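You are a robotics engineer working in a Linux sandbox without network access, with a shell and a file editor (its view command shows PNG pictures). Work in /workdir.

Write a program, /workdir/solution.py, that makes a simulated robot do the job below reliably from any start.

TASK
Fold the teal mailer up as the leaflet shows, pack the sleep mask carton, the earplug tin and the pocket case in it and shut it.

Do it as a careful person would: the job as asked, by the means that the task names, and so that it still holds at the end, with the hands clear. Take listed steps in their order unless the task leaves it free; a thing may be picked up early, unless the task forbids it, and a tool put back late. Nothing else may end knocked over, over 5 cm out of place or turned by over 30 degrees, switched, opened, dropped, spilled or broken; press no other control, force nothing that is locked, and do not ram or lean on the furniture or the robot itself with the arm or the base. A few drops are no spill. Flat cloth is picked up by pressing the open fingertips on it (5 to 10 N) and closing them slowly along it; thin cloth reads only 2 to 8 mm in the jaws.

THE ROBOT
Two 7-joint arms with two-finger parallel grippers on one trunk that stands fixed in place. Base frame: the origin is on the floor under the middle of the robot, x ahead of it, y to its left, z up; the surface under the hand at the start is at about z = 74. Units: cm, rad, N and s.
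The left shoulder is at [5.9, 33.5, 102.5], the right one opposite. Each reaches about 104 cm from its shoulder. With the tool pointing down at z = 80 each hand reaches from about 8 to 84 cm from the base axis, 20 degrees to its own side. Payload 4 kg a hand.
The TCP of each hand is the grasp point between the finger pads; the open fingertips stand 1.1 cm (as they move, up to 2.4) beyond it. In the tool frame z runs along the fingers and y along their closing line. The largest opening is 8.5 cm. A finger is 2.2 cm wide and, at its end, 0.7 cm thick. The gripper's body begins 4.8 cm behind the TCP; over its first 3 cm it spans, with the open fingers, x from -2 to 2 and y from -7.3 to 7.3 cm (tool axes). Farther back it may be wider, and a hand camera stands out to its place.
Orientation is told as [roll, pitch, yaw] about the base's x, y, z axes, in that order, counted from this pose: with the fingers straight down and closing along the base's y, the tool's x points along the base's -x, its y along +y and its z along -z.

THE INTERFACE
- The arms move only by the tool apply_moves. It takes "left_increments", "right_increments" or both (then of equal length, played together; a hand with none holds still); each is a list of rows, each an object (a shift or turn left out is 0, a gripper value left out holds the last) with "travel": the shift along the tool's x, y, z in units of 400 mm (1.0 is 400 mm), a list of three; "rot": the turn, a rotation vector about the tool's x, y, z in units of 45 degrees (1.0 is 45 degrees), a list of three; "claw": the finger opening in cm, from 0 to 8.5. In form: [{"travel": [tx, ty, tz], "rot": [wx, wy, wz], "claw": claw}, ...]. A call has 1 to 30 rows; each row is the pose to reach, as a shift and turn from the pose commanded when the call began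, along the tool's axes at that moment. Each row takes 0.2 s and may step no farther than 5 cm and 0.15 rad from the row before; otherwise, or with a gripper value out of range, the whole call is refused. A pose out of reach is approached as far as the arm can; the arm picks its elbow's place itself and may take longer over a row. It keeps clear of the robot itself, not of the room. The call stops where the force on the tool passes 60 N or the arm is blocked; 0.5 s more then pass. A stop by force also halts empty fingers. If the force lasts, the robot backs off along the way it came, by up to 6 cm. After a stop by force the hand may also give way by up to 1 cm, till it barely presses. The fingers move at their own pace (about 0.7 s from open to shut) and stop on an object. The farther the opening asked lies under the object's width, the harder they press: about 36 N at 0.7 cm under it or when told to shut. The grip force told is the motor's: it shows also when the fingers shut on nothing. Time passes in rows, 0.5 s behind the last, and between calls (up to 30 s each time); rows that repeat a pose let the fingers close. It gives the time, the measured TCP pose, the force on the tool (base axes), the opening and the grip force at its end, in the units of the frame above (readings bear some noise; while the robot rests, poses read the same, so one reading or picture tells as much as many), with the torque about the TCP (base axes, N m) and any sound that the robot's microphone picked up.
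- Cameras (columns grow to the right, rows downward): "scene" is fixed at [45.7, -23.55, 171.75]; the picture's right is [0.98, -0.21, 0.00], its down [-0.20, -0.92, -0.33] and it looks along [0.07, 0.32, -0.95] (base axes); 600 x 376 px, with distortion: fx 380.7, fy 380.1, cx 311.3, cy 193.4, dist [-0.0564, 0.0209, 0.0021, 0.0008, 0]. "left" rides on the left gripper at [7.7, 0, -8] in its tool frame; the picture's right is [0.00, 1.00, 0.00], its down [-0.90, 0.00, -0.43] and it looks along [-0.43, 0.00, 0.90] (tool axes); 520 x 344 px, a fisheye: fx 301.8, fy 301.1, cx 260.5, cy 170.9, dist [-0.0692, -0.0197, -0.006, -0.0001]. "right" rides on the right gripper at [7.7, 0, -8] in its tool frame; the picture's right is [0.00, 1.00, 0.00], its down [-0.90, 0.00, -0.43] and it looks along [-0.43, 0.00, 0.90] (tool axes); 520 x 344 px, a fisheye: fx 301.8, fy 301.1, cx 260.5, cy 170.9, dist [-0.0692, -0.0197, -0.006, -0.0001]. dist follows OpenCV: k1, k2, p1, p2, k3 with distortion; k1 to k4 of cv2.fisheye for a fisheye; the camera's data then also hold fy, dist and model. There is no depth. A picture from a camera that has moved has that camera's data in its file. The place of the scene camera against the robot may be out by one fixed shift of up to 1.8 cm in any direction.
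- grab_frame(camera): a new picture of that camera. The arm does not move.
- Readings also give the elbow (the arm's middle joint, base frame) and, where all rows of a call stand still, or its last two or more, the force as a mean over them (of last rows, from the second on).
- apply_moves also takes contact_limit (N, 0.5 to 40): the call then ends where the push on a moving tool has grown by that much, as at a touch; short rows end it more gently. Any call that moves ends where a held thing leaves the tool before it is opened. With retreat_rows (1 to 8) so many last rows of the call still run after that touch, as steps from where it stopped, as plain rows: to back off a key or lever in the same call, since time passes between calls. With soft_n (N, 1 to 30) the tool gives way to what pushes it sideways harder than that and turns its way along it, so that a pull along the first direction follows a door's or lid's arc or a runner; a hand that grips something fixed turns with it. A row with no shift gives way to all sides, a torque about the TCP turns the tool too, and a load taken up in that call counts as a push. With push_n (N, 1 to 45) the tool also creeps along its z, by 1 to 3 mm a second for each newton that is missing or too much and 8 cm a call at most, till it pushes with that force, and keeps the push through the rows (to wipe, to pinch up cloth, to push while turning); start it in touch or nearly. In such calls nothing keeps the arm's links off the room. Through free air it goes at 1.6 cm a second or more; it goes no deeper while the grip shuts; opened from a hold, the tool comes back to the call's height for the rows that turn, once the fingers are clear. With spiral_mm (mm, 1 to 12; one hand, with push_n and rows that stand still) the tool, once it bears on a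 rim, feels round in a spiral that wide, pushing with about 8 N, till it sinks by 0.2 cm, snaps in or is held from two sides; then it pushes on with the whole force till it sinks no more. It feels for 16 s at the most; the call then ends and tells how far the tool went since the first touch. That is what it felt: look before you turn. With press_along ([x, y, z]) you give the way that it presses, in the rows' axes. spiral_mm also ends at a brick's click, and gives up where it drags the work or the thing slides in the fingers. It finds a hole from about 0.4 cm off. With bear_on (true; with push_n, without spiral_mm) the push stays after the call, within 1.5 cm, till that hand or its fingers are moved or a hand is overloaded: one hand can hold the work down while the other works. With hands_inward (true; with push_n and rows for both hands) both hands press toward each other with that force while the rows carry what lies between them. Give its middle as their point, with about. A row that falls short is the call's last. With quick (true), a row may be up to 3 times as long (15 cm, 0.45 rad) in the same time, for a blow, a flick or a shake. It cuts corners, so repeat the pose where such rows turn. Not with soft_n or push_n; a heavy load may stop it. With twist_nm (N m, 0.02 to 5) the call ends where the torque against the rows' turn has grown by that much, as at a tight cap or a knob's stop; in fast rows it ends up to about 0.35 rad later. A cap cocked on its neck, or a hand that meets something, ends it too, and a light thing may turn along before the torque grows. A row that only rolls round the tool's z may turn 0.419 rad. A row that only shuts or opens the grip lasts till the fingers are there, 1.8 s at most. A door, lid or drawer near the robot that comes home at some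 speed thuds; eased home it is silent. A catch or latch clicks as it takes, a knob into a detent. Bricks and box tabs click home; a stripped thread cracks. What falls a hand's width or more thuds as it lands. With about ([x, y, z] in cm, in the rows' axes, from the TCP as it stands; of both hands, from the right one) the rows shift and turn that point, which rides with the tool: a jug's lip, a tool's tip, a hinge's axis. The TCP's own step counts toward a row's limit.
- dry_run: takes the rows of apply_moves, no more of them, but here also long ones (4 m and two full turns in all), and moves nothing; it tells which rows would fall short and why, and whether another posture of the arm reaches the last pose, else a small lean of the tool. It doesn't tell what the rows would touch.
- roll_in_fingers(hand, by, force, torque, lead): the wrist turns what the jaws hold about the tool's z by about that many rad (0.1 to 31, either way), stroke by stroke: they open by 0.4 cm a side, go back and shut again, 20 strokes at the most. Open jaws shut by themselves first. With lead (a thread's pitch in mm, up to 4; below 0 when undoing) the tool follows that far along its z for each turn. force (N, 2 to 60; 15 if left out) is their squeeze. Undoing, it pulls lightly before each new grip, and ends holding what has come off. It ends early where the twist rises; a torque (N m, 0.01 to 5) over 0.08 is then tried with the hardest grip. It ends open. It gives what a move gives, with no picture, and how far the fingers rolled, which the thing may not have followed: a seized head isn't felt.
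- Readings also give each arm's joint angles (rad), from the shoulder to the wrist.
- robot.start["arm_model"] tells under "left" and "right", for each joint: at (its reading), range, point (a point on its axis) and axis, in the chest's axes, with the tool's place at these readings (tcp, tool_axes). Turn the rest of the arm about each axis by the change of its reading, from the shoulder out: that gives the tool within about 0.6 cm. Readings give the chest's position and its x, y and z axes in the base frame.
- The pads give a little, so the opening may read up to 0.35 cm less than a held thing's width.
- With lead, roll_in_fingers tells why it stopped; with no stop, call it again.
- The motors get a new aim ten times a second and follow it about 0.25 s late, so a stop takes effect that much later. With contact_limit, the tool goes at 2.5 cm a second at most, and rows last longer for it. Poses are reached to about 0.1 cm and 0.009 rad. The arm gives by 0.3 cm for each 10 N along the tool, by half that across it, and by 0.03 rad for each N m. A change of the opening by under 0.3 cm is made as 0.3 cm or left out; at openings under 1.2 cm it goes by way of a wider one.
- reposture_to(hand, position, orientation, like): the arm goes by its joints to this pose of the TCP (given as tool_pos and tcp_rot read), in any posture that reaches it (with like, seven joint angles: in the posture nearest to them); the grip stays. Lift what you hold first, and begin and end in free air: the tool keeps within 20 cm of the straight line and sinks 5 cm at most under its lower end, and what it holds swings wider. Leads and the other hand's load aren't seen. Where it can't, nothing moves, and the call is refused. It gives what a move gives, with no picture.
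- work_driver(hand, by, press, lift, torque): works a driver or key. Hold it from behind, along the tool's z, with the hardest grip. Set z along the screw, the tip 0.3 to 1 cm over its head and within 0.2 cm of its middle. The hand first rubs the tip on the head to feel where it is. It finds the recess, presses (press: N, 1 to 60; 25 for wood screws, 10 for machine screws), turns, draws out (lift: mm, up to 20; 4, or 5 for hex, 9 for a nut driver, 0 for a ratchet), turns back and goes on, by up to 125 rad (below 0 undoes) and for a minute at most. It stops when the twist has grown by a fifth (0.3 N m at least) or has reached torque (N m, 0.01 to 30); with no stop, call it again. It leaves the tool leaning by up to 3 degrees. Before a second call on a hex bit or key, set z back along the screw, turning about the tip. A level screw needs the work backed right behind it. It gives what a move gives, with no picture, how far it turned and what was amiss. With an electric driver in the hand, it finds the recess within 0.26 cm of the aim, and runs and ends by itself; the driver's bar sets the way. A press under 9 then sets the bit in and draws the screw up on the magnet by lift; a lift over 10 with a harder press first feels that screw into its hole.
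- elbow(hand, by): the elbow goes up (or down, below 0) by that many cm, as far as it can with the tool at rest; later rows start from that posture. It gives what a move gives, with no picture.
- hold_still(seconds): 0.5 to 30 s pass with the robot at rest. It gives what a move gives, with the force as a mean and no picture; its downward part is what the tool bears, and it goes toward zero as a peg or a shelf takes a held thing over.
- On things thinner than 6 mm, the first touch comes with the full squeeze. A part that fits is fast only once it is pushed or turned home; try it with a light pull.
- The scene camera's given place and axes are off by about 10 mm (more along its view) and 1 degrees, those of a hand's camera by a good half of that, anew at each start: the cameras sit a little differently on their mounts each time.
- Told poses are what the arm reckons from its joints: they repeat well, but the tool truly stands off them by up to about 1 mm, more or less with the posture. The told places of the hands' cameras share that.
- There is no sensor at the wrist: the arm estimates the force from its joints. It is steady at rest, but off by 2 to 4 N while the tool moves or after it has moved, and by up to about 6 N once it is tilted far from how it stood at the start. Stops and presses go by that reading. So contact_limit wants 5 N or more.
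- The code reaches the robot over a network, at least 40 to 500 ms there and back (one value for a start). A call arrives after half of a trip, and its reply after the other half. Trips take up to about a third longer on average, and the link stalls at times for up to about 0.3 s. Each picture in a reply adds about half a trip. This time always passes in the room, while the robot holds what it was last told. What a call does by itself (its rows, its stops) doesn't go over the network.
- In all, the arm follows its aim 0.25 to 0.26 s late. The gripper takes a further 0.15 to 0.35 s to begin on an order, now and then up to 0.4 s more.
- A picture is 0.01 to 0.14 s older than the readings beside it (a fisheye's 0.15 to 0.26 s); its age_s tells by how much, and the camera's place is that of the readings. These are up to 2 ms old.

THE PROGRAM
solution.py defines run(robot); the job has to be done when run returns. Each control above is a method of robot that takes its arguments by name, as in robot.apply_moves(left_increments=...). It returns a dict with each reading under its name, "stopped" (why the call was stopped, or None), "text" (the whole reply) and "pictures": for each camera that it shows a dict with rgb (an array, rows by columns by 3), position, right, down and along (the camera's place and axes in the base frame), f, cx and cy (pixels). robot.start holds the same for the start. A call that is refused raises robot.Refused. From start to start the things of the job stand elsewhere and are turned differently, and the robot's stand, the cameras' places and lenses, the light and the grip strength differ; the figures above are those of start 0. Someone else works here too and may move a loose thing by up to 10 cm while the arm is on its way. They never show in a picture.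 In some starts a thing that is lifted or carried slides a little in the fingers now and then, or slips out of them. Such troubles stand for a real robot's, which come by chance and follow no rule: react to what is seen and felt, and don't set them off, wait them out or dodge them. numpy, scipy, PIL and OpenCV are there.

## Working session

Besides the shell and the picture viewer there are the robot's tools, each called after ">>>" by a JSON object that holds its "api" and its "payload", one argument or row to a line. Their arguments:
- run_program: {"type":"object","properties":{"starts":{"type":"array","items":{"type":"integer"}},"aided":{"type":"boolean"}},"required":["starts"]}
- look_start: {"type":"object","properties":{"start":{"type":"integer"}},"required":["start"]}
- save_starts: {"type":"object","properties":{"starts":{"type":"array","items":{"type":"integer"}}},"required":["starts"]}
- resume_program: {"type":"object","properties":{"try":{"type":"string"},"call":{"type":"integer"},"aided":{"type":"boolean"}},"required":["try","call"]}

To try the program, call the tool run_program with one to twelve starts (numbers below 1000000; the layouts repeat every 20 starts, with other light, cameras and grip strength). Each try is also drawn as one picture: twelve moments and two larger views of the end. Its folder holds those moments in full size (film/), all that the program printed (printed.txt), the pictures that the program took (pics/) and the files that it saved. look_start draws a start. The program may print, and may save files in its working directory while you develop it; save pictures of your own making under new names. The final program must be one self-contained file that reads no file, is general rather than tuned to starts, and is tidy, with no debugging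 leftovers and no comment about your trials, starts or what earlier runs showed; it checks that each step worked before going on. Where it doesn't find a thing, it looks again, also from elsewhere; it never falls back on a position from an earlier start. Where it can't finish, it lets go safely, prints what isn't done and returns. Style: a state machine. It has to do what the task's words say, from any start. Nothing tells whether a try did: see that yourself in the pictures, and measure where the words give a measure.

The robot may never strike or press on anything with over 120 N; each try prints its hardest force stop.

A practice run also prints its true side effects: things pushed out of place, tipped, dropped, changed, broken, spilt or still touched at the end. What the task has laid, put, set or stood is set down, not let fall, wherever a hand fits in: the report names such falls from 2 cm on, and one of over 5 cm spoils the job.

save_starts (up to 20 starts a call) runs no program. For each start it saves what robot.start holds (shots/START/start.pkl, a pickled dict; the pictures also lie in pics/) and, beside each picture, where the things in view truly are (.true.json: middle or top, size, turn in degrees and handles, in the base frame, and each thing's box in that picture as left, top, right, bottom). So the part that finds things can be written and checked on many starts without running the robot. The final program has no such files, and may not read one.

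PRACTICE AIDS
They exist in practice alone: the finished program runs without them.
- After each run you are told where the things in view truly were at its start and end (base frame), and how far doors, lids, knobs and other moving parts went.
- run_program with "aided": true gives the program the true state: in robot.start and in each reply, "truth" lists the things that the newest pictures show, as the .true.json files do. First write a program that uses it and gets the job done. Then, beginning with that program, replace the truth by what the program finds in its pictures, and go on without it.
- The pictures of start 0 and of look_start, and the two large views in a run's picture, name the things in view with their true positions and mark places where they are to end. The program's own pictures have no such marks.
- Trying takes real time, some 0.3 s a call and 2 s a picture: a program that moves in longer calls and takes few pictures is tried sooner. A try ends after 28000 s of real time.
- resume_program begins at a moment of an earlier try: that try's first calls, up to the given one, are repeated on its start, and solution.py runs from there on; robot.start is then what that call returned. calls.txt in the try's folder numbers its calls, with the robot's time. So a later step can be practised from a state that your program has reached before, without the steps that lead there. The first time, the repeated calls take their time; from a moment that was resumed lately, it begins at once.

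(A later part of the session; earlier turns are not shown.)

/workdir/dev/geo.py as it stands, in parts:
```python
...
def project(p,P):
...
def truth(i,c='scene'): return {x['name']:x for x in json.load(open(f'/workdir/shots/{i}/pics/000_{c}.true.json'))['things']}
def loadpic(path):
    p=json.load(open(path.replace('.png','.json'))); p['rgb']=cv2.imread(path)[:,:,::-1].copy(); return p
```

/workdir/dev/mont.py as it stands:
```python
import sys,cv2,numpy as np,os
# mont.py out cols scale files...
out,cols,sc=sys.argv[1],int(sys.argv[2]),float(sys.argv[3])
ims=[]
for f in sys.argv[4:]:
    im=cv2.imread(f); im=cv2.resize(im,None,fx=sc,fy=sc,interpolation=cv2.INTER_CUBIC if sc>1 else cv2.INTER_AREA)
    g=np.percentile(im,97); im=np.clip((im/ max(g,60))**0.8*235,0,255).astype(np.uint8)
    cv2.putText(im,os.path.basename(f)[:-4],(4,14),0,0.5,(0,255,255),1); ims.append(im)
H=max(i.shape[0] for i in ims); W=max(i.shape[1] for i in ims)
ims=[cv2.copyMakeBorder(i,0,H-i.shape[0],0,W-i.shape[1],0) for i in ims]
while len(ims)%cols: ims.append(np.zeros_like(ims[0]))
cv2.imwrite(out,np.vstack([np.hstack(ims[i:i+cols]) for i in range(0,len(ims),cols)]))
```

View /workdir/tmp/a.png

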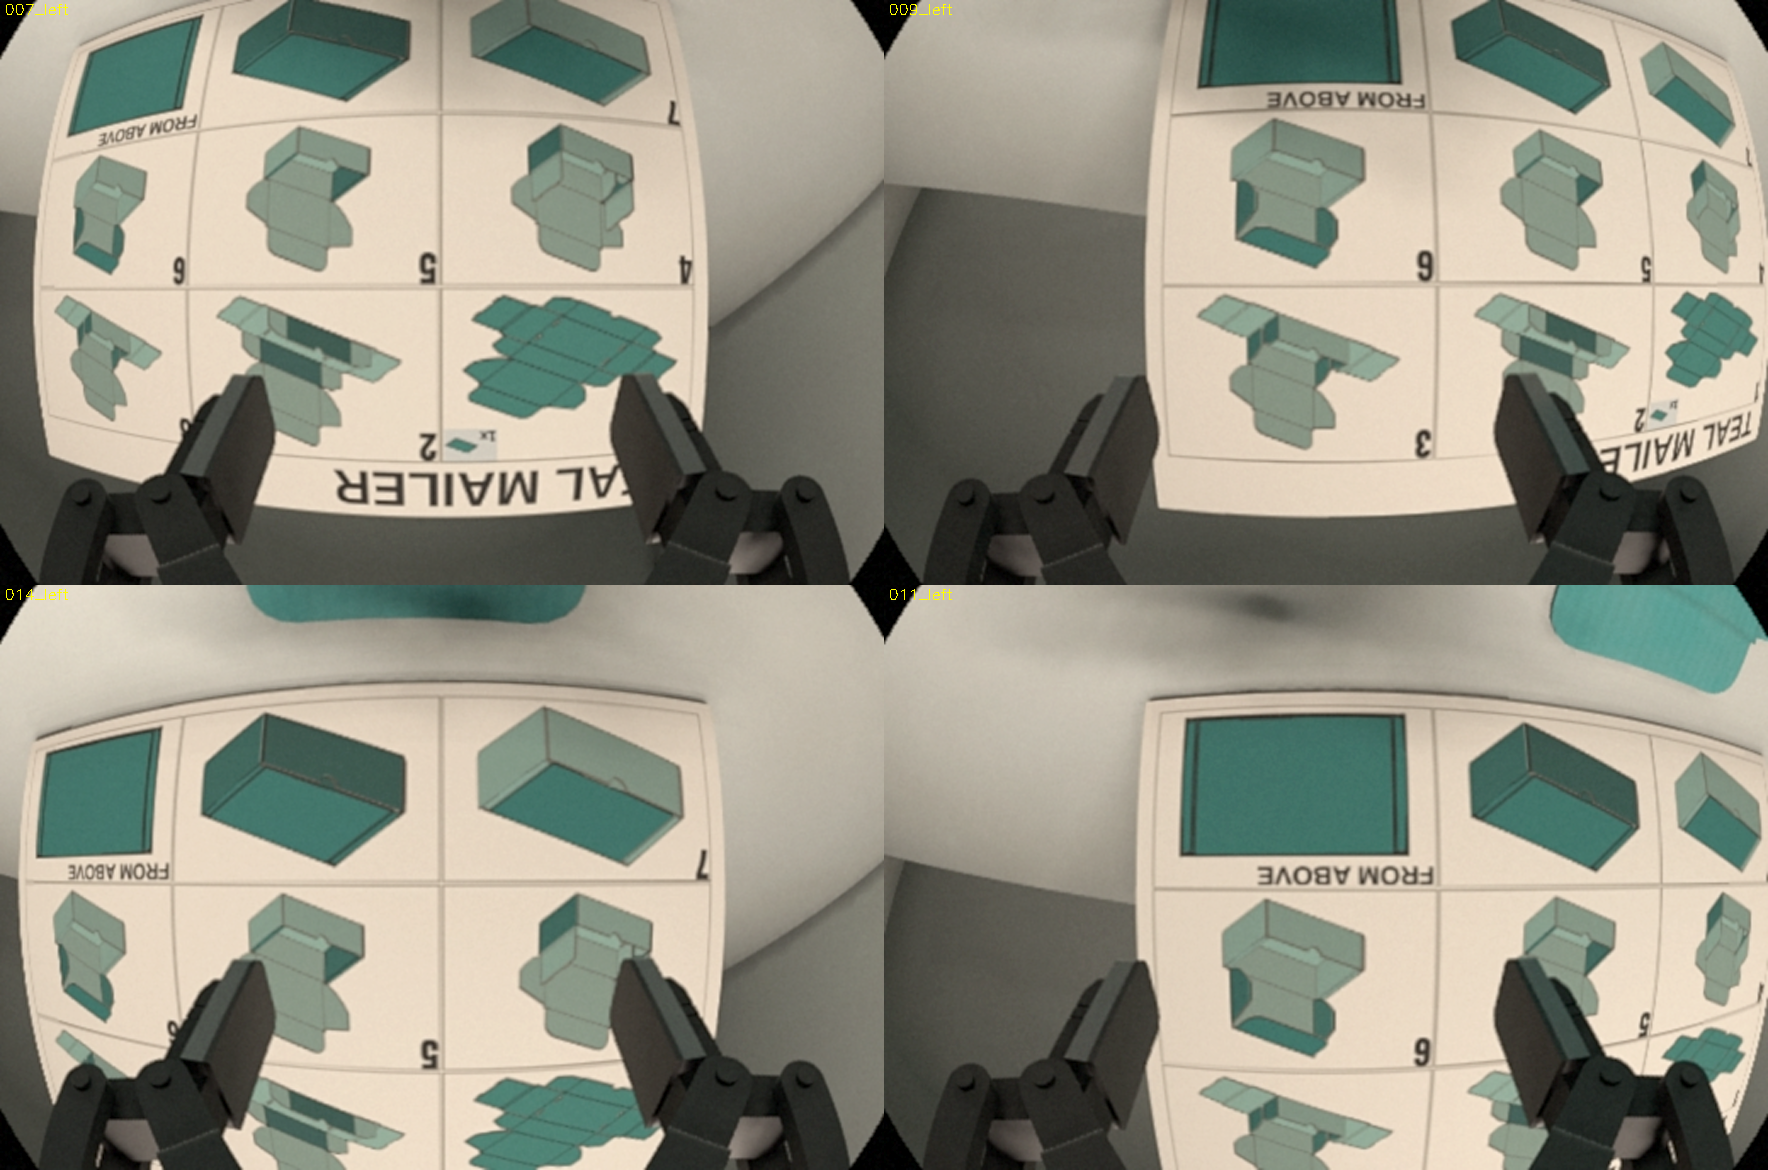

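View /workdir/tmp/b.png

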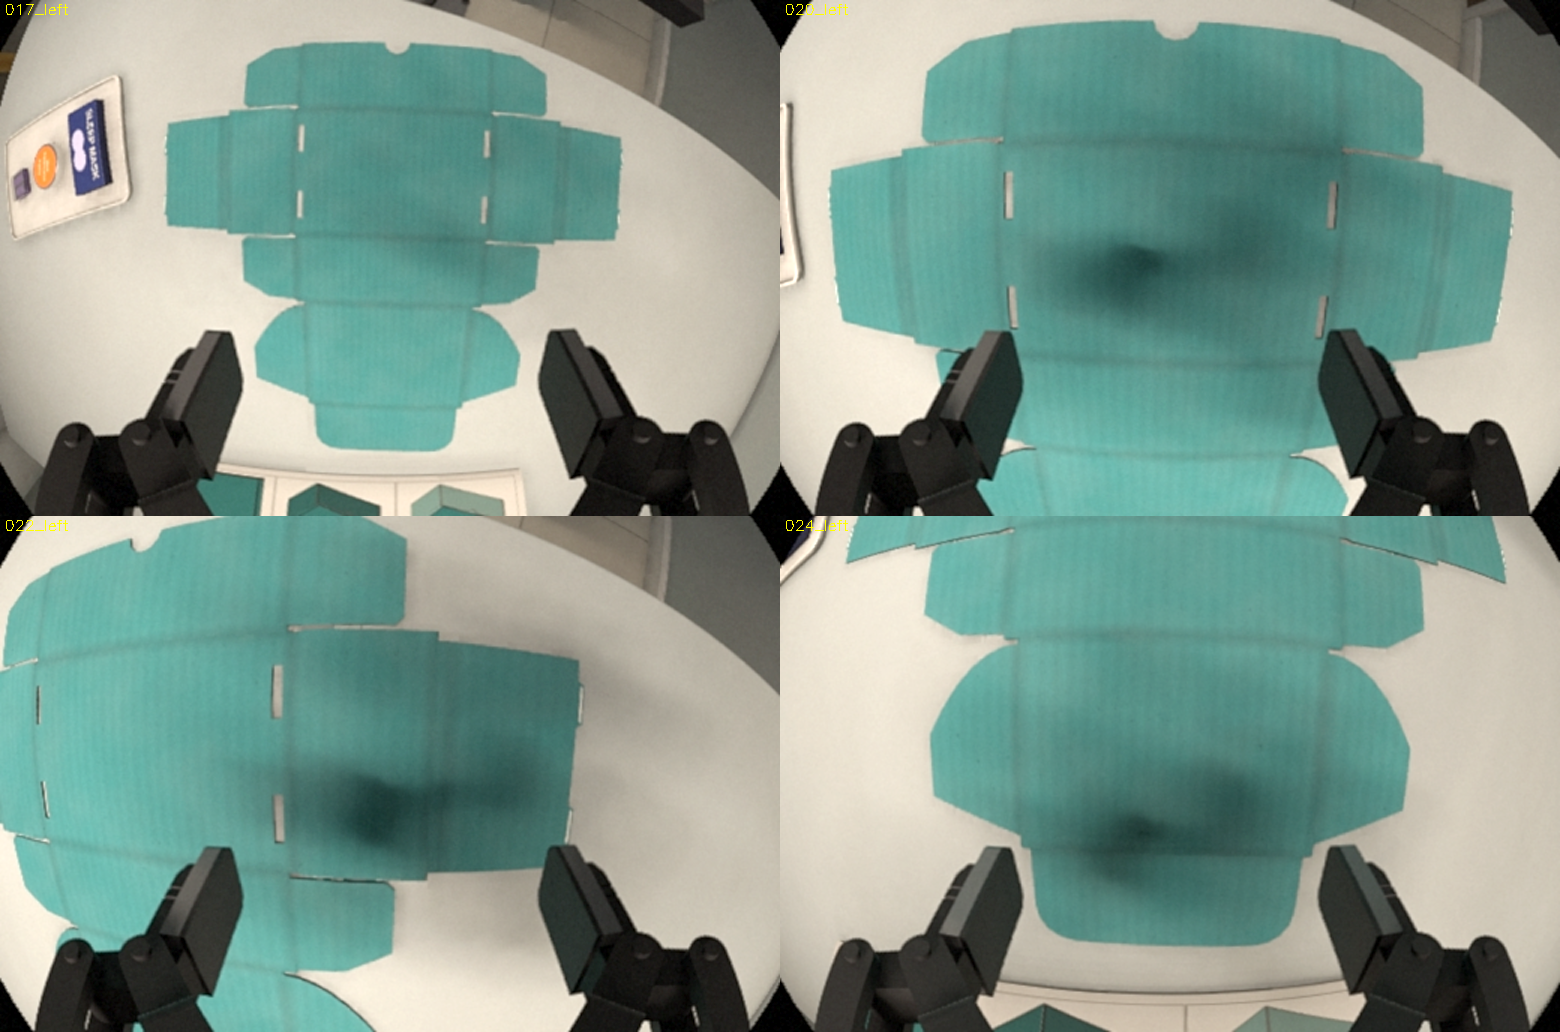

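```bash
cd /workdir/dev; cat > rect.py <<'EOF'
from geo import *
def rectify(p,c,yaw,z,xr,yr,s):
    # picture: up = +u (toward lid), left = +v
    u=np.arange(xr[1],xr[0],-1/s); v=np.arange(yr[1],yr[0],-1/s)
    U,V=np.meshgrid(u,v,indexing='ij')
    a=np.radians(yaw+90)
    P=np.stack([c[0]+U*np.cos(a)-V*np.sin(a),c[1]+U*np.sin(a)+V*np.cos(a),np.full(U.shape,z)],-1)
    uv=project(p,P).reshape(U.shape+(2,)).astype(np.float32)
    return cv2.remap(p['rgb'],uv[...,0],uv[...,1],cv2.INTER_CUBIC)[:,:,::-1].copy()
if __name__=='__main__':
    s=30; xr=(-14,30); yr=(-4,24)
    ims=[rectify(loadpic(f'../runs/003_start0/pics/{n}_left.png'),(48.2,17),-74,74.25,xr,yr,s) for n in ('022','024')]
    im=ims[0].copy(); k=int((30-8)*s); im[:k]=ims[1][:k]
    for u in range(xr[0],xr[1],2):
        y=int((xr[1]-u)*s); cv2.line(im,(0,y),(12,y),(0,0,255),1); cv2.putText(im,str(u),(14,y+4),0,0.4,(0,0,255),1)
    for v in range(yr[0],yr[1],2):
        x=int((yr[1]-v)*s); cv2.line(im,(x,0),(x,12),(0,0,255),1); cv2.putText(im,str(v),(x-4,24),0,0.4,(0,0,255),1)
    cv2.imwrite('../tmp/a.png',im)
EOF
python3 rect.py; python3 - <<'EOF'
from geo import *
from collections import defaultdict
A=defaultdict(list)
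for i in range(20):
    T={}
    for c in ('scene','left','right'): T.update(truth(i,c))
    m=T['teal mailer']
    # yaw from pivots
    a=np.radians(m['yaw']+90); R=np.array([[np.cos(a),np.sin(a)],[-np.sin(a),np.cos(a)]])
    for n,t in T.items():
        if 'pivot' in t: A[n].append(np.r_[R@(np.array(t['centre'][:2])-m['centre'][:2]),R@(np.array(t['pivot'][:2])-m['centre'][:2]),t['pivot'][2]])
    A['inside'].append(np.r_[R@(np.array(T['teal mailer inside']['top'][:2])-m['centre'][:2]),0,0,0])
for n in sorted(A): print(n,len(A[n]),np.mean(A[n],0).round(2))
EOF
```

```text
inside 20 [0.41 0.01 0.   0.   0.  ]
teal mailer back wall 20 [ 8.83e+00 -0.00e+00  5.64e+00  1.00e-02  7.41e+01]
teal mailer front wall 14 [-8.78e+00  1.00e-02 -5.66e+00  1.00e-02  7.41e+01]
teal mailer left back ear 20 [ 8.66 11.    8.88  8.49 74.1 ]
teal mailer left front ear 13 [-8.7  11.   -8.89  8.5  74.1 ]
teal mailer left inner wall 12 [-3.000e-02  1.892e+01 -4.000e-02  1.583e+01  7.410e+01]
teal mailer left lid wing 15 [17.46 10.03 17.28  7.7  74.1 ]
teal mailer left outer wall 18 [-0.000e+00  1.201e+01 -1.000e-02  8.840e+00  7.410e+01]
teal mailer left wall top 14 [-1.000e-02  1.549e+01 -2.000e-02  1.513e+01  7.410e+01]
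teal mailer lid 18 [ 1.744e+01 -1.000e-02  1.195e+01 -0.000e+00  7.410e+01]
teal mailer right back ear 12 [  8.65 -10.99   8.86  -8.49  74.1 ]
teal mailer right front ear 5 [ -8.7  -10.99  -8.91  -8.48  74.1 ]
teal mailer right inner wall 6 [-0.000e+00 -1.891e+01 -1.000e-02 -1.581e+01  7.410e+01]
teal mailer right lid wing 12 [ 17.48 -10.03  17.27  -7.7   74.1 ]
teal mailer right outer wall 11 [-2.000e-02 -1.199e+01 -2.000e-02 -8.830e+00  7.410e+01]
teal mailer right wall top 6 [-3.000e-02 -1.548e+01  1.000e-02 -1.514e+01  7.410e+01]
teal mailer tuck flap 6 [25.7  -0.12 22.92 -0.1  74.1 ]
```

View /workdir/tmp/a.png

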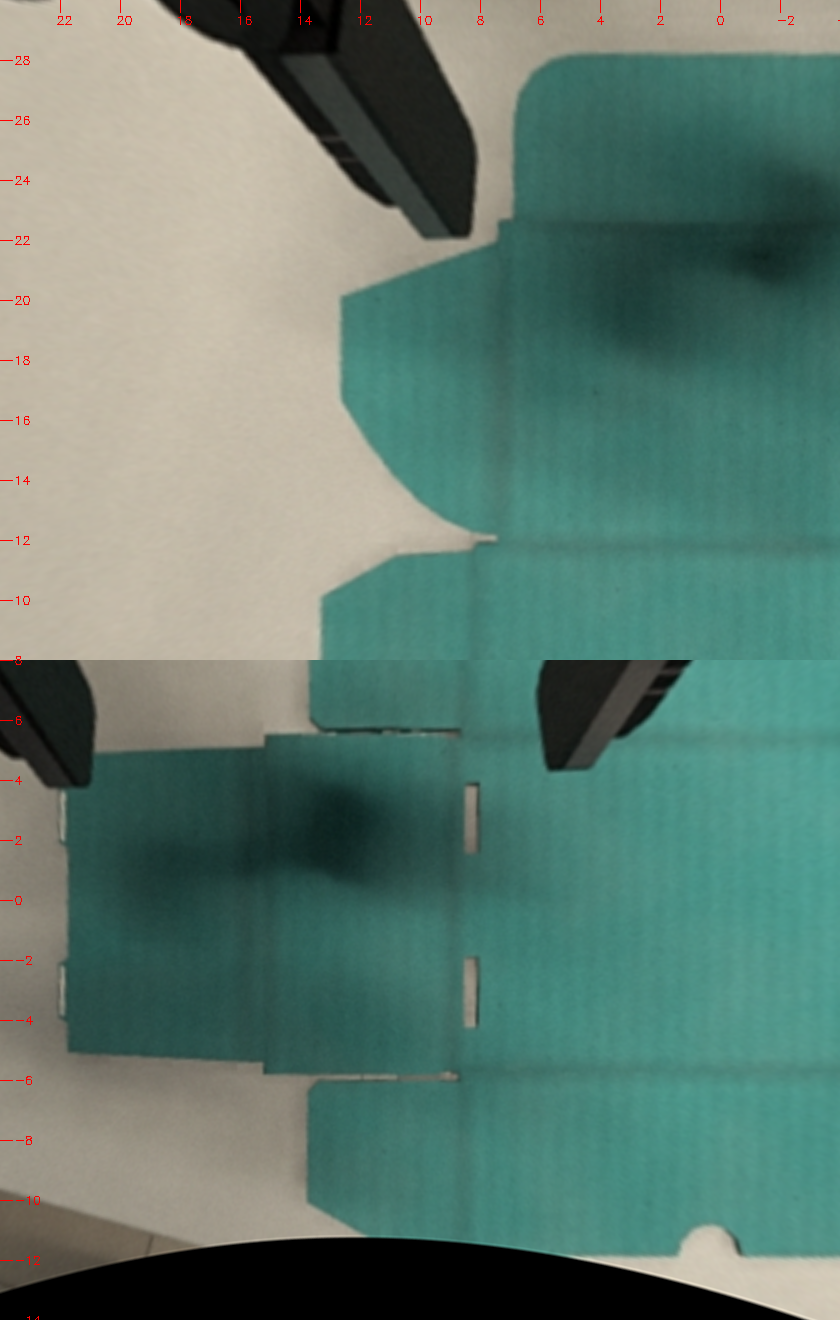

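```bash
cd /workdir; cat > dev/lib1.py <<'EOF'
import numpy as np, cv2, json
from scipy.spatial.transform import Rotation as Rot
np.set_printoptions(precision=2,suppress=True,linewidth=200)
R0=np.diag([-1.,1.,-1.]); L,Rt='left','right'
def unit(v):
    v=np.asarray(v,float); return v/np.linalg.norm(v)
def rot(ax,deg): return Rot.from_euler(ax,deg,degrees=True).as_matrix()
def rpy(r): return Rot.from_euler('xyz',r).as_matrix()@R0
def to_rpy(R): return Rot.from_matrix(R@R0).as_euler('xyz')
def tiplen(o): return 2.4-5.72+np.sqrt(5.75**2-(o/2-0.57)**2)
LOG=[]
def log(*a):
    open('log.txt','a').write(' '.join(str(x) for x in a)+'\n')
class Rig:
    def __init__(s,robot):
        s.robot=robot; s.last=robot.start; s.cmd={}; s.truth={}
        for h in (L,Rt): s.sync(h)
        s.note(robot.start)
        s.c=np.zeros(3); s.M=np.eye(3)
    def note(s,r):
        for t in r.get('truth') or []: s.truth[t['name'].replace('teal mailer ','')]=t
    def setframe(s):
        m=s.truth['teal mailer']; s.c=np.array(m['centre'][:2]+[74.]); s.M=rot('z',m['yaw']+90)
    def pose(s,h): return np.array(s.last[h+'_tool_pos'],float),rpy(s.last[h+'_tcp_rot'])
    def sync(s,h): s.cmd[h]=s.pose(h)
    def K(s,pt,R,claw=None,at=(0,0,2.4)):
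        Q=s.M@R; return (s.c+s.M@np.asarray(pt,float)-Q@np.asarray(at,float),Q,claw)
    def tip(s,h,at=(0,0,2.4)):
        p,R=s.pose(h); return s.M.T@(p+R@np.asarray(at,float)-s.c)
    def path(s,h,keys,step=4.0,turn=0.13):
        p,R=s.cmd[h]; out=[]
        for k in keys:
            q,Q=k[0],k[1]; c=k[2] if len(k)>2 else None
            st=k[3] if len(k)>3 else step
            q=p if q is None else np.asarray(q,float); Q=R if Q is None else Q
            rv=Rot.from_matrix(R.T@Q).as_rotvec()
            n=max(1,int(np.ceil(max(np.linalg.norm(q-p)/st,np.linalg.norm(rv)/turn)-1e-6)))
            for i in range(1,n+1):
                out.append((p+(q-p)*i/n,R@Rot.from_rotvec(rv*i/n).as_matrix(),c))
            p,R=q,Q
        return out
    def rows(s,h,pts):
        p,R=s.cmd[h]; rows=[]
        for q,Q,c in pts:
            r={'travel':(R.T@(q-p)/40).tolist(),'rot':(Rot.from_matrix(R.T@Q).as_rotvec()/(np.pi/4)).tolist()}
            if c is not None: r['claw']=float(c)
            rows.append(r)
        return rows
    def play(s,paths,**kw):
        n=max(len(v) for v in paths.values())
        paths={h:v+[v[-1]]*(n-len(v)) for h,v in paths.items()}
        for i in range(0,n,30):
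            a={h+'_increments':s.rows(h,v[i:i+30]) for h,v in paths.items()}
            s.last=s.robot.apply_moves(**a,**kw); s.note(s.last)
            extra=[l for l in s.last['text'].split('\n') if not l.startswith(('left_','right_','chest','clock','left joints','right joints'))]
            if extra: log('   !',extra)
            if s.last['stopped']:
                for h in paths: s.sync(h)
                return s.last['stopped']
            for h,v in paths.items():
                s.cmd[h]=v[min(i+29,n-1)][:2]
                p,R=s.pose(h)
                if np.linalg.norm(p-s.cmd[h][0])>1.5 or Rot.from_matrix(R.T@s.cmd[h][1]).magnitude()>0.1:
                    raise RuntimeError('short '+h+s.last['text'])
    def go(s,h,*keys,step=4.0,turn=0.13,**kw):
        return s.play({h:s.path(h,keys,step,turn)},**kw)
    def both(s,lk,rk,step=4.0,turn=0.13,**kw):
        return s.play({L:s.path(L,lk,step,turn),Rt:s.path(Rt,rk,step,turn)},**kw)
    def st(s,tag=''):
        log(f"{tag:12s} t={s.last['clock']}",*[f"| {h[0]} tip {s.tip(h)} F {s.M.T@np.array(s.last[h+'_force'])} o {s.last[h+'_opening']}" for h in (L,Rt)])
    def pic(s,c,show=True):
        r=s.robot.grab_frame(camera=c); s.note(r)
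        if show and r.get('truth'):
            T={t['name'].replace('teal mailer ',''):t for t in r['truth']}
            m=T.get('teal mailer',{})
            log('   ',c,m.get('centre'),m.get('yaw'),m.get('tilt'),', '.join(f"{''.join(w[0] for w in n.split())} {t['now']:.0f}" for n,t in sorted(T.items()) if 'now' in t))
        return r['pictures'][c]
EOF
cat > dev/exp.py <<'EOF'
def run(robot):
    g=Rig(robot); g.setframe(); K=g.K
    RL=rot('x',-20)@R0; RR=rot('x',30)@R0
    g.both([K((-14.5,4,12),RL,0),K((-14.5,4,1.0),RL,0)],[K((3,-6,14),RR,0),K((3,-6,1.5),RR,0)]); g.st('above')
    for z in (0.8,0.6,0.45,0.3):
        g.go(Rt,K((3,-6,z),RR)); g.st(f'pin {z}')
    for z in (0.6,0.4,0.25,0.1,0.0,0.25):
        g.go(L,K((-14.5,4,z),RL)); g.st(f'tab {z}')
    for u in (-13.4,-13.1,-12.9,-12.7):
        g.go(L,K((u,4,0.25),RL)); g.st(f'edge {u}')
    g.pic(L); g.pic(Rt)
    def arc(a,r=5.95): return K((-5.65-1.1-r*np.cos(np.radians(a)),4,0.25+r*np.sin(np.radians(a))),RL)
    for a0,a1 in ((0,10),(10,25),(25,45)):
        g.go(L,*[arc(a) for a in np.arange(a0+5,a1+1,5)]); g.st(f'arc {a1}'); g.pic(Rt)
    g.pic(L)
    for u in (-9,-6.9,-5.5):
        g.go(L,K((u,4,4.5),RL),step=0.5); g.st(f'push {u}'); g.pic(Rt)
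        g.go(L,K((-14,4,4.5),RL),step=2); g.st(f'back'); g.pic(Rt)
    robot.hold_still(seconds=10); g.pic(Rt)
    robot.hold_still(seconds=30); g.pic(Rt)
EOF
cat dev/lib1.py dev/exp.py > solution.py
```

```text
(no output)
```

>>> {"api": "run_program", "payload": {
  "starts": [11],
  "aided": true
}}

```text
start 11: the program ran to its end; ended at 82 s after 40 calls; force stops 0; side effects: order box is still touched; picture: runs/004_start11/film.png
truly, at the start (base frame, cm): teal mailer middle [48.5, 13.8, 74.1], turned -94.0 degrees; sleep mask carton middle [53.1, -23.8, 75.3], turned 148.0 degrees; teal mailer inside top [48.9, 13.8, 74.3], turned -94.0 degrees; earplug tin middle [57.2, -17.5, 75.3], turned 136.0 degrees; pocket case middle [60.8, -11.5, 75.3], turned 152.0 degrees; teal mailer left outer wall middle [49.4, 25.8, 74.1], turned to -0.0 degrees (shut 90.0, open 0.0); teal mailer left wall top middle [49.6, 29.3, 74.1], turned to 0.0 degrees (shut 90.0, open 0.0); teal mailer left back ear middle [57.9, 24.2, 74.1], turned to 0.0 degrees (shut 90.0, open 0.0); teal mailer left front ear middle [40.6, 25.4, 74.1], turned to -0.0 degrees (shut 90.0, open 0.0); teal mailer back wall middle [57.3, 13.2, 74.1], turned to -0.0 degrees (shut 90.0, open 0.0); order tray middle [57.0, -17.9, 74.5], turned 146.0 degrees; teal mailer left inner wall middle [49.9, 32.7, 74.1], turned to 0.0 degrees (shut 90.0, open 0.0); teal mailer front wall middle [39.7, 14.5, 74.1], turned to 0.0 degrees (shut 90.0, open 0.0); teal mailer left lid wing middle [66.6, 22.5, 74.1], turned to 0.0 degrees (shut 90.0, open 0.0); teal mailer lid middle [65.9, 12.5, 74.1], turned to -0.0 degrees (shut 90.0, open 0.0); teal mailer right outer wall middle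 [47.6, 1.9, 74.1], turned to -0.0 degrees (shut 90.0, open 0.0)
truly, at the end (base frame, cm): teal mailer middle [48.7, 13.9, 74.1], turned -96.0 degrees; sleep mask carton middle [53.1, -23.8, 75.3], turned 148.0 degrees; teal mailer inside top [49.1, 13.9, 74.3], turned -96.0 degrees; earplug tin middle [57.2, -17.5, 75.3], turned 136.0 degrees; pocket case middle [60.8, -11.5, 75.3], turned 152.0 degrees; teal mailer right outer wall middle [47.5, 2.0, 74.1], turned to 0.0 degrees (shut 90.0, open 0.0); teal mailer right back ear middle [56.2, 2.1, 74.1], turned to 0.0 degrees (shut 90.0, open 0.0); teal mailer right wall top middle [47.2, -1.5, 74.2], turned to -0.0 degrees (shut 90.0, open 0.0); teal mailer back wall middle [57.5, 13.0, 74.1], turned to 0.0 degrees (shut 90.0, open 0.0); teal mailer front wall middle [40.0, 14.8, 74.2], turned to 0.4 degrees (shut 90.0, open 0.0); teal mailer left front ear middle [41.1, 25.7, 74.2], turned to -0.0 degrees (shut 90.0, open 0.0); teal mailer right inner wall middle [46.8, -4.9, 74.2], turned to -0.0 degrees (shut 90.0, open 0.0); teal mailer right front ear middle [39.0, 3.8, 74.2], turned to -0.0 degrees (shut 90.0, open 0.0); teal mailer right lid wing middle [65.1, 2.2, 74.1], turned to 0.0 degrees (shut 90.0, open 0.0); teal mailer lid middle [66.0, 12.2, 74.2], turned to -0.0 degrees (shut 90.0, open 0.0); teal mailer left outer wall middle [49.9, 25.8, 74.2], turned to -0.0 degrees (shut 90.0, open 0.0)
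truly, parts that move: teal mailer left outer wall turns from 90 (shut) to 0 (open) degrees: -0 at the start, -0 to -0 on the way, -0 at the end; teal mailer left wall top turns from 90 (shut) to 0 (open) degrees: 0 at the start, 0 to 0 on the way, -0 at the end; teal mailer left back ear turns from 90 (shut) to 0 (open) degrees: 0 at the start, 0 to 0 on the way, 0 at the end; teal mailer left front ear turns from 90 (shut) to 0 (open) degrees: -0 at the start, -0 to -0 on the way, -0 at the end; teal mailer back wall turns from 90 (shut) to 0 (open) degrees: -0 at the start, -0 to -0 on the way, 0 at the end; teal mailer left inner wall turns from 90 (shut) to 0 (open) degrees: 0 at the start, 0 to 0 on the way, 0 at the end; teal mailer front wall turns from 90 (shut) to 0 (open) degrees: 0 at the start, 0 to 0.4 on the way, 0.4 at the end; teal mailer left lid wing turns from 90 (shut) to 0 (open) degrees: 0 at the start, 0 to 0 on the way, 0 at the end
```

```bash
cd /workdir; D=$(ls -d runs/* | tail -1); echo $D; cat $D/log.txt
```

```text
runs/004_start11
above        t=3.5 | l tip [-14.55   4.01   0.97] F [-0.78 -3.16 -0.2 ] o 0.0 | r tip [ 3.02 -5.94  1.51] F [-2.03  1.76  1.  ] o 0.0
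pin 0.8      t=4.4 | l tip [-14.56   4.01   0.96] F [-0.77 -3.26 -0.2 ] o 0.0 | r tip [ 3.01 -5.91  0.85] F [-2.32  1.64  1.6 ] o 0.0
pin 0.6      t=5.4 | l tip [-14.56   4.01   0.96] F [-0.78 -3.16 -0.2 ] o 0.0 | r tip [ 3.02 -5.91  0.59] F [-3.09  2.59  0.9 ] o 0.0
pin 0.45     t=6.3 | l tip [-14.56   4.01   0.96] F [-0.77 -3.26 -0.2 ] o 0.0 | r tip [ 3.05 -5.93  0.54] F [-3.09  2.59  2.4 ] o 0.0
pin 0.3      t=7.3 | l tip [-14.57   4.01   0.96] F [-0.77 -3.36 -0.2 ] o 0.0 | r tip [ 3.05 -5.93  0.51] F [-3.63  1.75  4.9 ] o 0.0
tab 0.6      t=8.3 | l tip [-14.52   4.05   0.55] F [ 0.37 -2.48  0.7 ] o 0.0 | r tip [ 3.05 -5.93  0.51] F [-3.52  1.66  5.1 ] o 0.0
tab 0.4      t=9.2 | l tip [-14.48   4.01   0.39] F [ 0.49 -2.67  0.8 ] o 0.0 | r tip [ 3.05 -5.93  0.51] F [-3.54  1.86  4.8 ] o 0.0
tab 0.25     t=10.2 | l tip [-14.54   3.98   0.22] F [ 0.47 -2.47  1.  ] o 0.0 | r tip [ 3.05 -5.93  0.51] F [-3.54  1.86  5.1 ] o 0.0
tab 0.1      t=11.2 | l tip [-14.46   4.04   0.13] F [ 0.94 -1.94  1.  ] o 0.0 | r tip [ 3.05 -5.93  0.51] F [-3.44  1.86  5.  ] o 0.0
tab 0.0      t=12.1 | l tip [-14.48   4.03   0.13] F [ 0.66 -2.26  3.1 ] o 0.0 | r tip [ 3.05 -5.93  0.51] F [-3.52  1.66  4.9 ] o 0.0
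tab 0.25     t=13.1 | l tip [-14.49   4.04   0.24] F [ 0.29 -2.69 -0.7 ] o 0.0 | r tip [ 3.05 -5.93  0.51] F [-3.52  1.66  5.1 ] o 0.0
edge -13.4   t=14.0 | l tip [-13.43   4.01   0.22] F [-1.84 -2.33 -0.1 ] o 0.0 | r tip [ 3.05 -5.93  0.51] F [-3.52  1.66  5.1 ] o 0.0
edge -13.1   t=15.0 | l tip [-13.1    3.98   0.22] F [-2.38 -1.87 -0.4 ] o 0.0 | r tip [ 3.05 -5.93  0.51] F [-3.64  1.85  5.  ] o 0.0
edge -12.9   t=16.0 | l tip [-12.89   4.01   0.23] F [-2.87 -2.   -1.1 ] o 0.0 | r tip [ 3.08 -5.91  0.51] F [-2.9  2.8  3.8] o 0.0
edge -12.7   t=16.9 | l tip [-12.75   3.97   0.22] F [-3.05 -2.22 -0.5 ] o 0.0 | r tip [ 3.09 -5.91  0.51] F [-2.3   2.75  5.8 ] o 0.0
    left [48.7, 13.9, 74.1] -96.0 0 bw 0, fw 0, lfe -0, low -0, l 0, rbe 0, rfe 0, riw -0, rlw 0, row 0, rwt -0
    right [48.7, 13.9, 74.1] -96.0 0 bw 0, fw 0, lfe -0, low -0, l 0, rbe 0, rfe 0, riw -0, rlw 0, row 0, rwt -0
arc 10       t=18.9 | l tip [-12.54   3.99   1.24] F [-1.92 -1.24 -1.9 ] o 0.0 | r tip [ 3.09 -5.92  0.51] F [-2.32  3.05  5.1 ] o 0.0
    right [48.7, 13.9, 74.1] -96.0 0 bw 0, fw 0, lfe -0, low 0, l 0, rbe 0, rfe 0, riw -0, rlw 0, row 0, rwt -0
arc 25       t=20.6 | l tip [-12.14   4.04   2.79] F [-1.27 -1.89 -2.3 ] o 0.0 | r tip [ 3.09 -5.92  0.51] F [-2.42  3.04  5.2 ] o 0.0
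    right [48.7, 13.9, 74.1] -96.0 0 bw 0, fw 0, lfe -0, low 0, l 0, rbe 0, rfe 0, riw -0, rlw 0, row 0, rwt -0
arc 45       t=22.6 | l tip [-10.87   4.03   4.51] F [-2.13 -2.55 -1.4 ] o 0.0 | r tip [ 3.09 -5.92  0.51] F [-2.41  2.94  5.2 ] o 0.0
    right [48.7, 13.9, 74.1] -96.0 0 bw 0, fw 0, lfe -0, low 0, l -0, rbe 0, rfe 0, riw -0, rlw 0, row 0, rwt -0
    left [48.7, 13.9, 74.1] -96.0 0 bw 0, fw 0, lfe -0, low 0, l -0, rbe 0, rfe 0, riw -0, rlw 0, row 0, rwt -0
push -9      t=24.9 | l tip [-8.96  4.    4.46] F [-1.82 -2.63 -0.9 ] o 0.0 | r tip [ 3.09 -5.92  0.51] F [-2.41  2.94  5.2 ] o 0.0
    right [48.7, 13.9, 74.1] -96.0 0 bw 0, fw 0, lfe -0, low 0, lwt -0, rbe 0, rfe 0, riw -0, rlw 0, row 0, rwt -0
back         t=26.7 | l tip [-14.03   4.03   4.46] F [ 1.23 -1.82  0.1 ] o 0.0 | r tip [ 3.08 -5.92  0.51] F [-2.6   2.83  5.3 ] o 0.0
    right [48.7, 13.9, 74.1] -96.0 0 bw 0, fw 0, lfe -0, low 0, l -0, rbe 0, rfe 0, riw -0, rlw 0, row 0, rwt -0
push -6.9    t=30.9 | l tip [-6.92  3.95  4.5 ] F [-1.25 -0.79 -0.1 ] o 0.0 | r tip [ 3.09 -5.93  0.51] F [-2.52  3.03  5.3 ] o 0.0
    right [48.7, 13.9, 74.1] -96.0 0 bw 0, fw 0, lfe -0, low 0, lwt -0, rbe 0, rfe 0, riw -0, rlw 0, row 0, rwt -0
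back         t=32.8 | l tip [-14.01   4.01   4.5 ] F [-0.66 -3.45 -0.4 ] o 0.0 | r tip [ 3.09 -5.93  0.51] F [-2.41  2.94  5.1 ] o 0.0
    right [48.7, 13.9, 74.1] -96.0 0 bw 0, fw 0, lfe -0, low 0, l -0, rbe 0, rfe 0, riw -0, rlw 0, row 0, rwt -0
push -5.5    t=37.4 | l tip [-5.55  4.03  4.51] F [-1.88 -1.74 -0.2 ] o 0.0 | r tip [ 3.07 -5.93  0.51] F [-2.61  2.93  5.2 ] o 0.0
    right [48.7, 13.9, 74.1] -96.0 0 bw 0, fw 0, lfe -0, low 0, lwt -0, rbe 0, rfe 0, riw -0, rlw 0, row 0, rwt -0
back         t=39.6 | l tip [-14.     4.03   4.53] F [-0.71 -4.16 -1.2 ] o 0.0 | r tip [ 3.08 -5.93  0.51] F [-2.7   2.82  5.3 ] o 0.0
    right [48.7, 13.9, 74.1] -96.0 0 bw 0, fw 0, lfe -0, low 0, l -0, rbe 0, rfe 0, riw -0, rlw 0, row 0, rwt -0
    right [48.7, 13.9, 74.1] -96.0 0 bw 0, fw 0, lfe -0, low 0, l -0, rbe 0, rfe -0, riw -0, rlw 0, row 0, rwt -0
    right [48.7, 13.9, 74.1] -96.0 0 bw 0, fw 0, lfe -0, low -0, l -0, rbe 0, rfe -0, riw -0, rlw 0, row 0, rwt -0
```

```bash
cd /workdir; D=$(ls -d runs/* | tail -1); cd $D/pics; ls | grep png | tr '\n' ' '; L=($(ls *left.png)); R=($(ls *right.png)); python3 ../../../dev/mont.py /workdir/tmp/a.png 2 1.2 ${L[1]} ${R[1]} ${R[2]} ../film/05*
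```

```text
000_left.png 000_right.png 000_scene.png 019_left.png 020_right.png 022_right.png 024_right.png 027_right.png 028_left.png 030_right.png 032_right.png 035_right.png 037_right.png 040_right.png 042_right.png 045_right.png 048_right.png 
```

View /workdir/tmp/a.png

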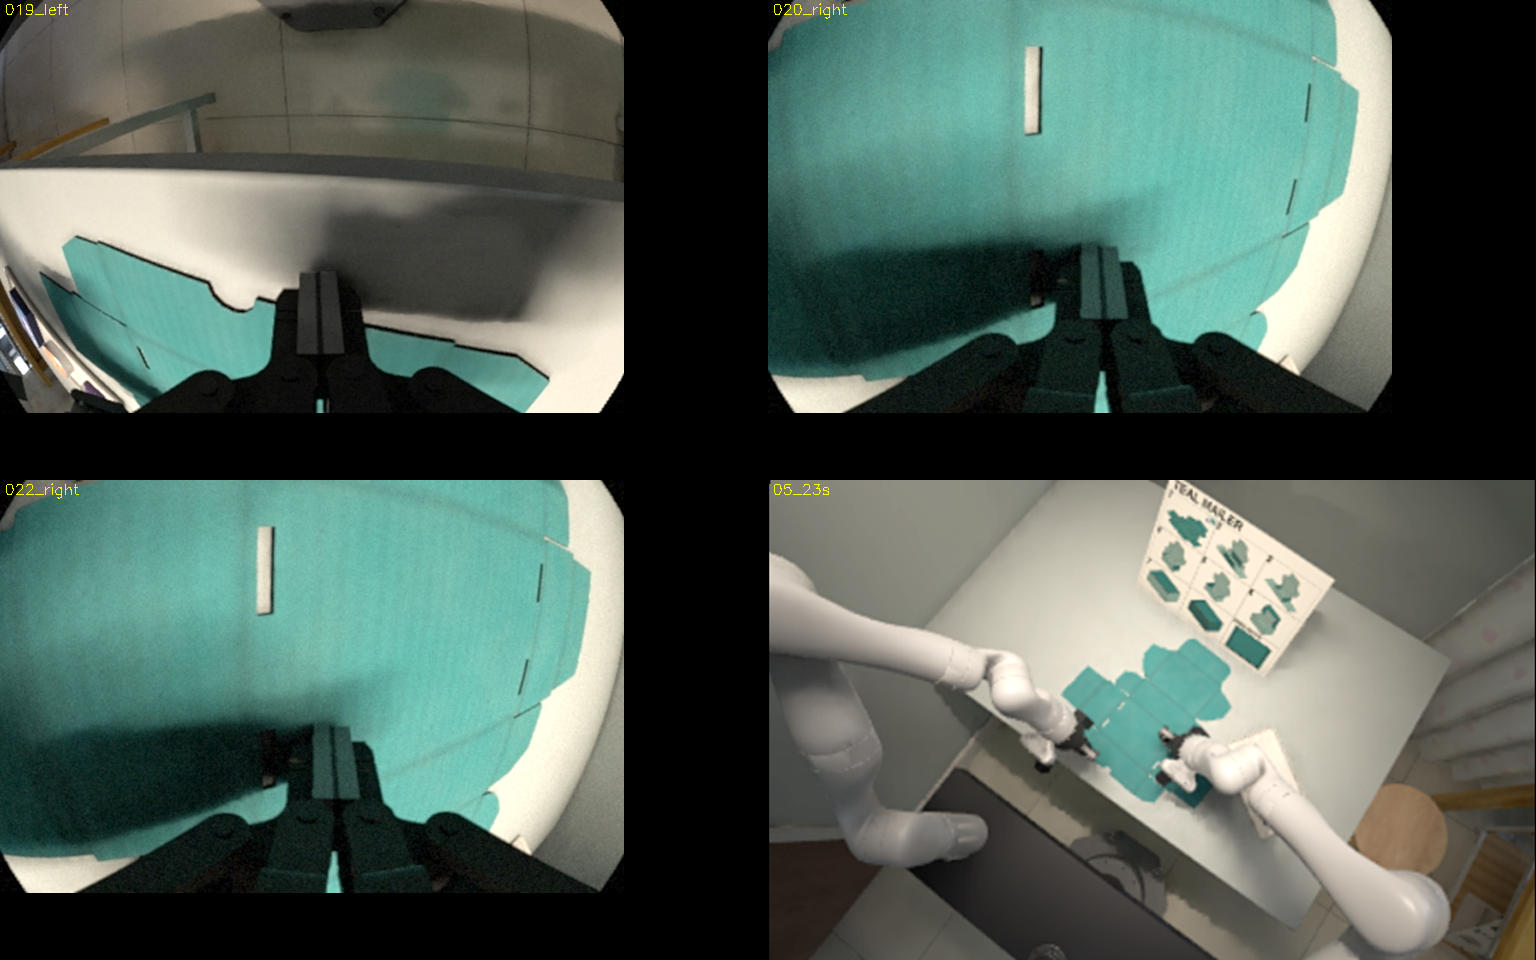

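```bash
cd /workdir; cat > dev/exp.py <<'EOF'
def run(robot):
    g=Rig(robot); g.setframe(); K=g.K
    RL=rot('x',-15)@R0; RR=rot('y',20)@R0
    op=(0,0,1.1)
    g.both([K((-14.5,3,12),RL,0),K((-14.5,3,1.0),RL,0)],[K((4,0,18),RR,8.5,op),K((4,0,1.5),RR,8.5,op)]); g.st('above')
    for z in (0.6,0.3,0.1,-0.1):
        g.go(Rt,K((4,0,z),RR,None,op)); g.st(f'pin {z}')
    for z in (0.3,0.1,-0.05,0.13):
        g.go(L,K((-14.5,3,z),RL)); g.st(f'tab {z}')
    for u in (-13.4,-13.1,-12.95,-12.8):
        g.go(L,K((u,3,0.13),RL)); g.st(f'edge {u}')
    g.pic(Rt)
    def arc(a,r=6.05): return K((-5.65-1.1-r*np.cos(np.radians(a)),3,0.13+r*np.sin(np.radians(a))),RL)
    for a0,a1 in ((0,10),(10,25),(25,45)):
        g.go(L,*[arc(a) for a in np.arange(a0+5,a1+1,5)]); g.st(f'arc {a1}'); g.pic(L)
    for u in (-9,-6.9,-5.5):
        g.go(L,K((u,3,4.2),RL),step=0.5); g.st(f'push {u}'); g.pic(L)
        g.go(L,K((-14,3,4.2),RL),step=2); g.st(f'back'); g.pic(L)
    robot.hold_still(seconds=10); g.pic(L)
EOF
cat dev/lib1.py dev/exp.py > solution.py; cat > dev/lg <<'EOF'
#!/bin/bash
cd /workdir; for D in $(ls -d runs/* | tail -${1:-1}); do echo $D; cat $D/log.txt; tail -${2:-5} $D/printed.txt 2>/dev/null | cut -c1-250; done; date
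EOF
chmod +x dev/lg
```

```text
(no output)
```

>>> {"api": "run_program", "payload": {
  "starts": [11],
  "aided": true
}}

```text
start 11: the program crashed; ended at 4 s after 1 calls; force stops 0; side effects: none; picture: runs/005_start11/film.png
truly, at the start (base frame, cm): teal mailer middle [48.5, 13.8, 74.1], turned -94.0 degrees; sleep mask carton middle [53.1, -23.8, 75.3], turned 148.0 degrees; teal mailer inside top [48.9, 13.8, 74.3], turned -94.0 degrees; earplug tin middle [57.2, -17.5, 75.3], turned 136.0 degrees; pocket case middle [60.8, -11.5, 75.3], turned 152.0 degrees; teal mailer left outer wall middle [49.4, 25.8, 74.1], turned to -0.0 degrees (shut 90.0, open 0.0); teal mailer left wall top middle [49.6, 29.3, 74.1], turned to 0.0 degrees (shut 90.0, open 0.0); teal mailer left back ear middle [57.9, 24.2, 74.1], turned to 0.0 degrees (shut 90.0, open 0.0); teal mailer left front ear middle [40.6, 25.4, 74.1], turned to -0.0 degrees (shut 90.0, open 0.0); teal mailer back wall middle [57.3, 13.2, 74.1], turned to -0.0 degrees (shut 90.0, open 0.0); order tray middle [57.0, -17.9, 74.5], turned 146.0 degrees; teal mailer left inner wall middle [49.9, 32.7, 74.1], turned to 0.0 degrees (shut 90.0, open 0.0); teal mailer front wall middle [39.7, 14.5, 74.1], turned to 0.0 degrees (shut 90.0, open 0.0); teal mailer left lid wing middle [66.6, 22.5, 74.1], turned to 0.0 degrees (shut 90.0, open 0.0); teal mailer lid middle [65.9, 12.5, 74.1], turned to -0.0 degrees (shut 90.0, open 0.0); teal mailer right outer wall middle [47.6, 1.9, 74.1], turned to -0.0 degrees (shut 90.0, open 0.0)
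truly, at the end (base frame, cm): teal mailer middle [48.5, 13.8, 74.1], turned -94.0 degrees; sleep mask carton middle [53.1, -23.8, 75.3], turned 148.0 degrees; teal mailer inside top [48.9, 13.8, 74.3], turned -94.0 degrees; earplug tin middle [57.2, -17.5, 75.3], turned 136.0 degrees; pocket case middle [60.8, -11.5, 75.3], turned 152.0 degrees; teal mailer front wall middle [39.7, 14.5, 74.1], turned to 0.0 degrees (shut 90.0, open 0.0); teal mailer left front ear middle [40.6, 25.4, 74.1], turned to -0.0 degrees (shut 90.0, open 0.0); teal mailer right front ear middle [39.0, 3.5, 74.1], turned to -0.0 degrees (shut 90.0, open 0.0); teal mailer left outer wall middle [49.4, 25.8, 74.1], turned to -0.0 degrees (shut 90.0, open 0.0); teal mailer left wall top middle [49.6, 29.3, 74.1], turned to 0.0 degrees (shut 90.0, open 0.0); teal mailer back wall middle [57.3, 13.2, 74.1], turned to -0.0 degrees (shut 90.0, open 0.0); teal mailer right back ear middle [56.3, 2.2, 74.1], turned to 0.0 degrees (shut 90.0, open 0.0); teal mailer left inner wall middle [49.9, 32.7, 74.1], turned to 0.0 degrees (shut 90.0, open 0.0); teal mailer right outer wall middle [47.6, 1.9, 74.1], turned to -0.0 degrees (shut 90.0, open 0.0); teal mailer right wall top middle [47.3, -1.6, 74.1], turned to 0.0 degrees (shut 90.0, open 0.0); teal mailer lid middle [65.9, 12.5, 74.1], turned to -0.0 degrees (shut 90.0, open 0.0)
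truly, parts that move: teal mailer left outer wall turns from 90 (shut) to 0 (open) degrees: -0 at the start, -0 to -0 on the way, -0 at the end; teal mailer left wall top turns from 90 (shut) to 0 (open) degrees: 0 at the start, 0 to 0 on the way, 0 at the end; teal mailer left back ear turns from 90 (shut) to 0 (open) degrees: 0 at the start, 0 to 0 on the way, 0 at the end; teal mailer left front ear turns from 90 (shut) to 0 (open) degrees: -0 at the start, -0 to -0 on the way, -0 at the end; teal mailer back wall turns from 90 (shut) to 0 (open) degrees: -0 at the start, -0 to -0 on the way, -0 at the end; teal mailer left inner wall turns from 90 (shut) to 0 (open) degrees: 0 at the start, 0 to 0 on the way, 0 at the end; teal mailer front wall turns from 90 (shut) to 0 (open) degrees: 0 at the start, 0 to 0 on the way, 0 at the end; teal mailer left lid wing turns from 90 (shut) to 0 (open) degrees: 0 at the start, 0 to 0 on the way, 0 at the end
Traceback (most recent call last):
  File "solution.py", line 82, in run
    g.both([K((-14.5,3,12),RL,0),K((-14.5,3,1.0),RL,0)],[K((4,0,18),RR,8.5,op),K((4,0,1.5),RR,8.5,op)]); g.st('above')
    ~~~~~~^^^^^^^^^^^^^^^^^^^^^^^^^^^^^^^^^^^^^^^^^^^^^^^^^^^^^^^^^^^^^^^^^^^^^^^^^^^^^^^^^^^^^^^^^^^^^
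  File "solution.py", line 68, in both
    return s.play({L:s.path(L,lk,step,turn),Rt:s.path(Rt,rk,step,turn)},**kw)
           ~~~~~~^^^^^^^^^^^^^^^^^^^^^^^^^^^^^^^^^^^^^^^^^^^^^^^^^^^^^^^^^^^^
  File "solution.py", line 64, in play
    raise RuntimeError('short '+h+s.last['text'])
RuntimeError: short rightclock: 3.6
left_tool_pos: [34.24, 18.42, 77.28]
left_tcp_rot: [-0.265, 0.0, -0.074]
left_force: [-0.9, -2.7, -0.2]
left_ft_torque: [0.46, -0.19, -0.05]
left_opening: 0.0
left_gripper_force: 22.1
left_joint angles: [-0.187, 0.656, -0.548, 2.337, 0.353, 0.183, 2.613]
left_elbow: [30.89, 38.3, 135.99]
right_tool_pos: [52.79, 10.06, 93.46]
right_tcp_rot: [0.005, 0.323, -0.061]
right_force: [-2.3, -0.2, 1.1]
right_ft_torque: [0.05, -0.56, 0.06]
right_opening: 8.51
right_gripper_force: 0.0
right_joint angles: [0.641, 1.299, -0.815, 0.019, 0.569, 2.063, 2.335]
right_elbow: [38.82, -9.5, 114.32]
right hand out of reach, approached as far as the arm can: row 12 (row 12: joint 4, 6 at its end (1 is at the shoulder); short by 3.5 cm and 0.035 rad)
left joints allow a turn about the tool's z of: [1.396, -6.283]
right joints allow a turn about the tool's z of: [5.236, -0.698]
chest position: [0.0, 0.02, 102.5]
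chest axes: [[1.0, 0.0, 0.0], [0.0, 1.0, 0.0], [0.0, 0.0, 1.0]]
```

```bash
/workdir/dev/lg
```

```text
runs/005_start11
   ! ['right hand out of reach, approached as far as the arm can: row 12 (row 12: joint 4, 6 at its end (1 is at the shoulder); short by 3.5 cm and 0.035 rad)']
right hand out of reach, approached as far as the arm can: row 12 (row 12: joint 4, 6 at its end (1 is at the shoulder); short by 3.5 cm and 0.035 rad)
left joints allow a turn about the tool's z of: [1.396, -6.283]
right joints allow a turn about the tool's z of: [5.236, -0.698]
chest position: [0.0, 0.02, 102.5]
chest axes: [[1.0, 0.0, 0.0], [0.0, 1.0, 0.0], [0.0, 0.0, 1.0]]
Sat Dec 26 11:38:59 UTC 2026
```

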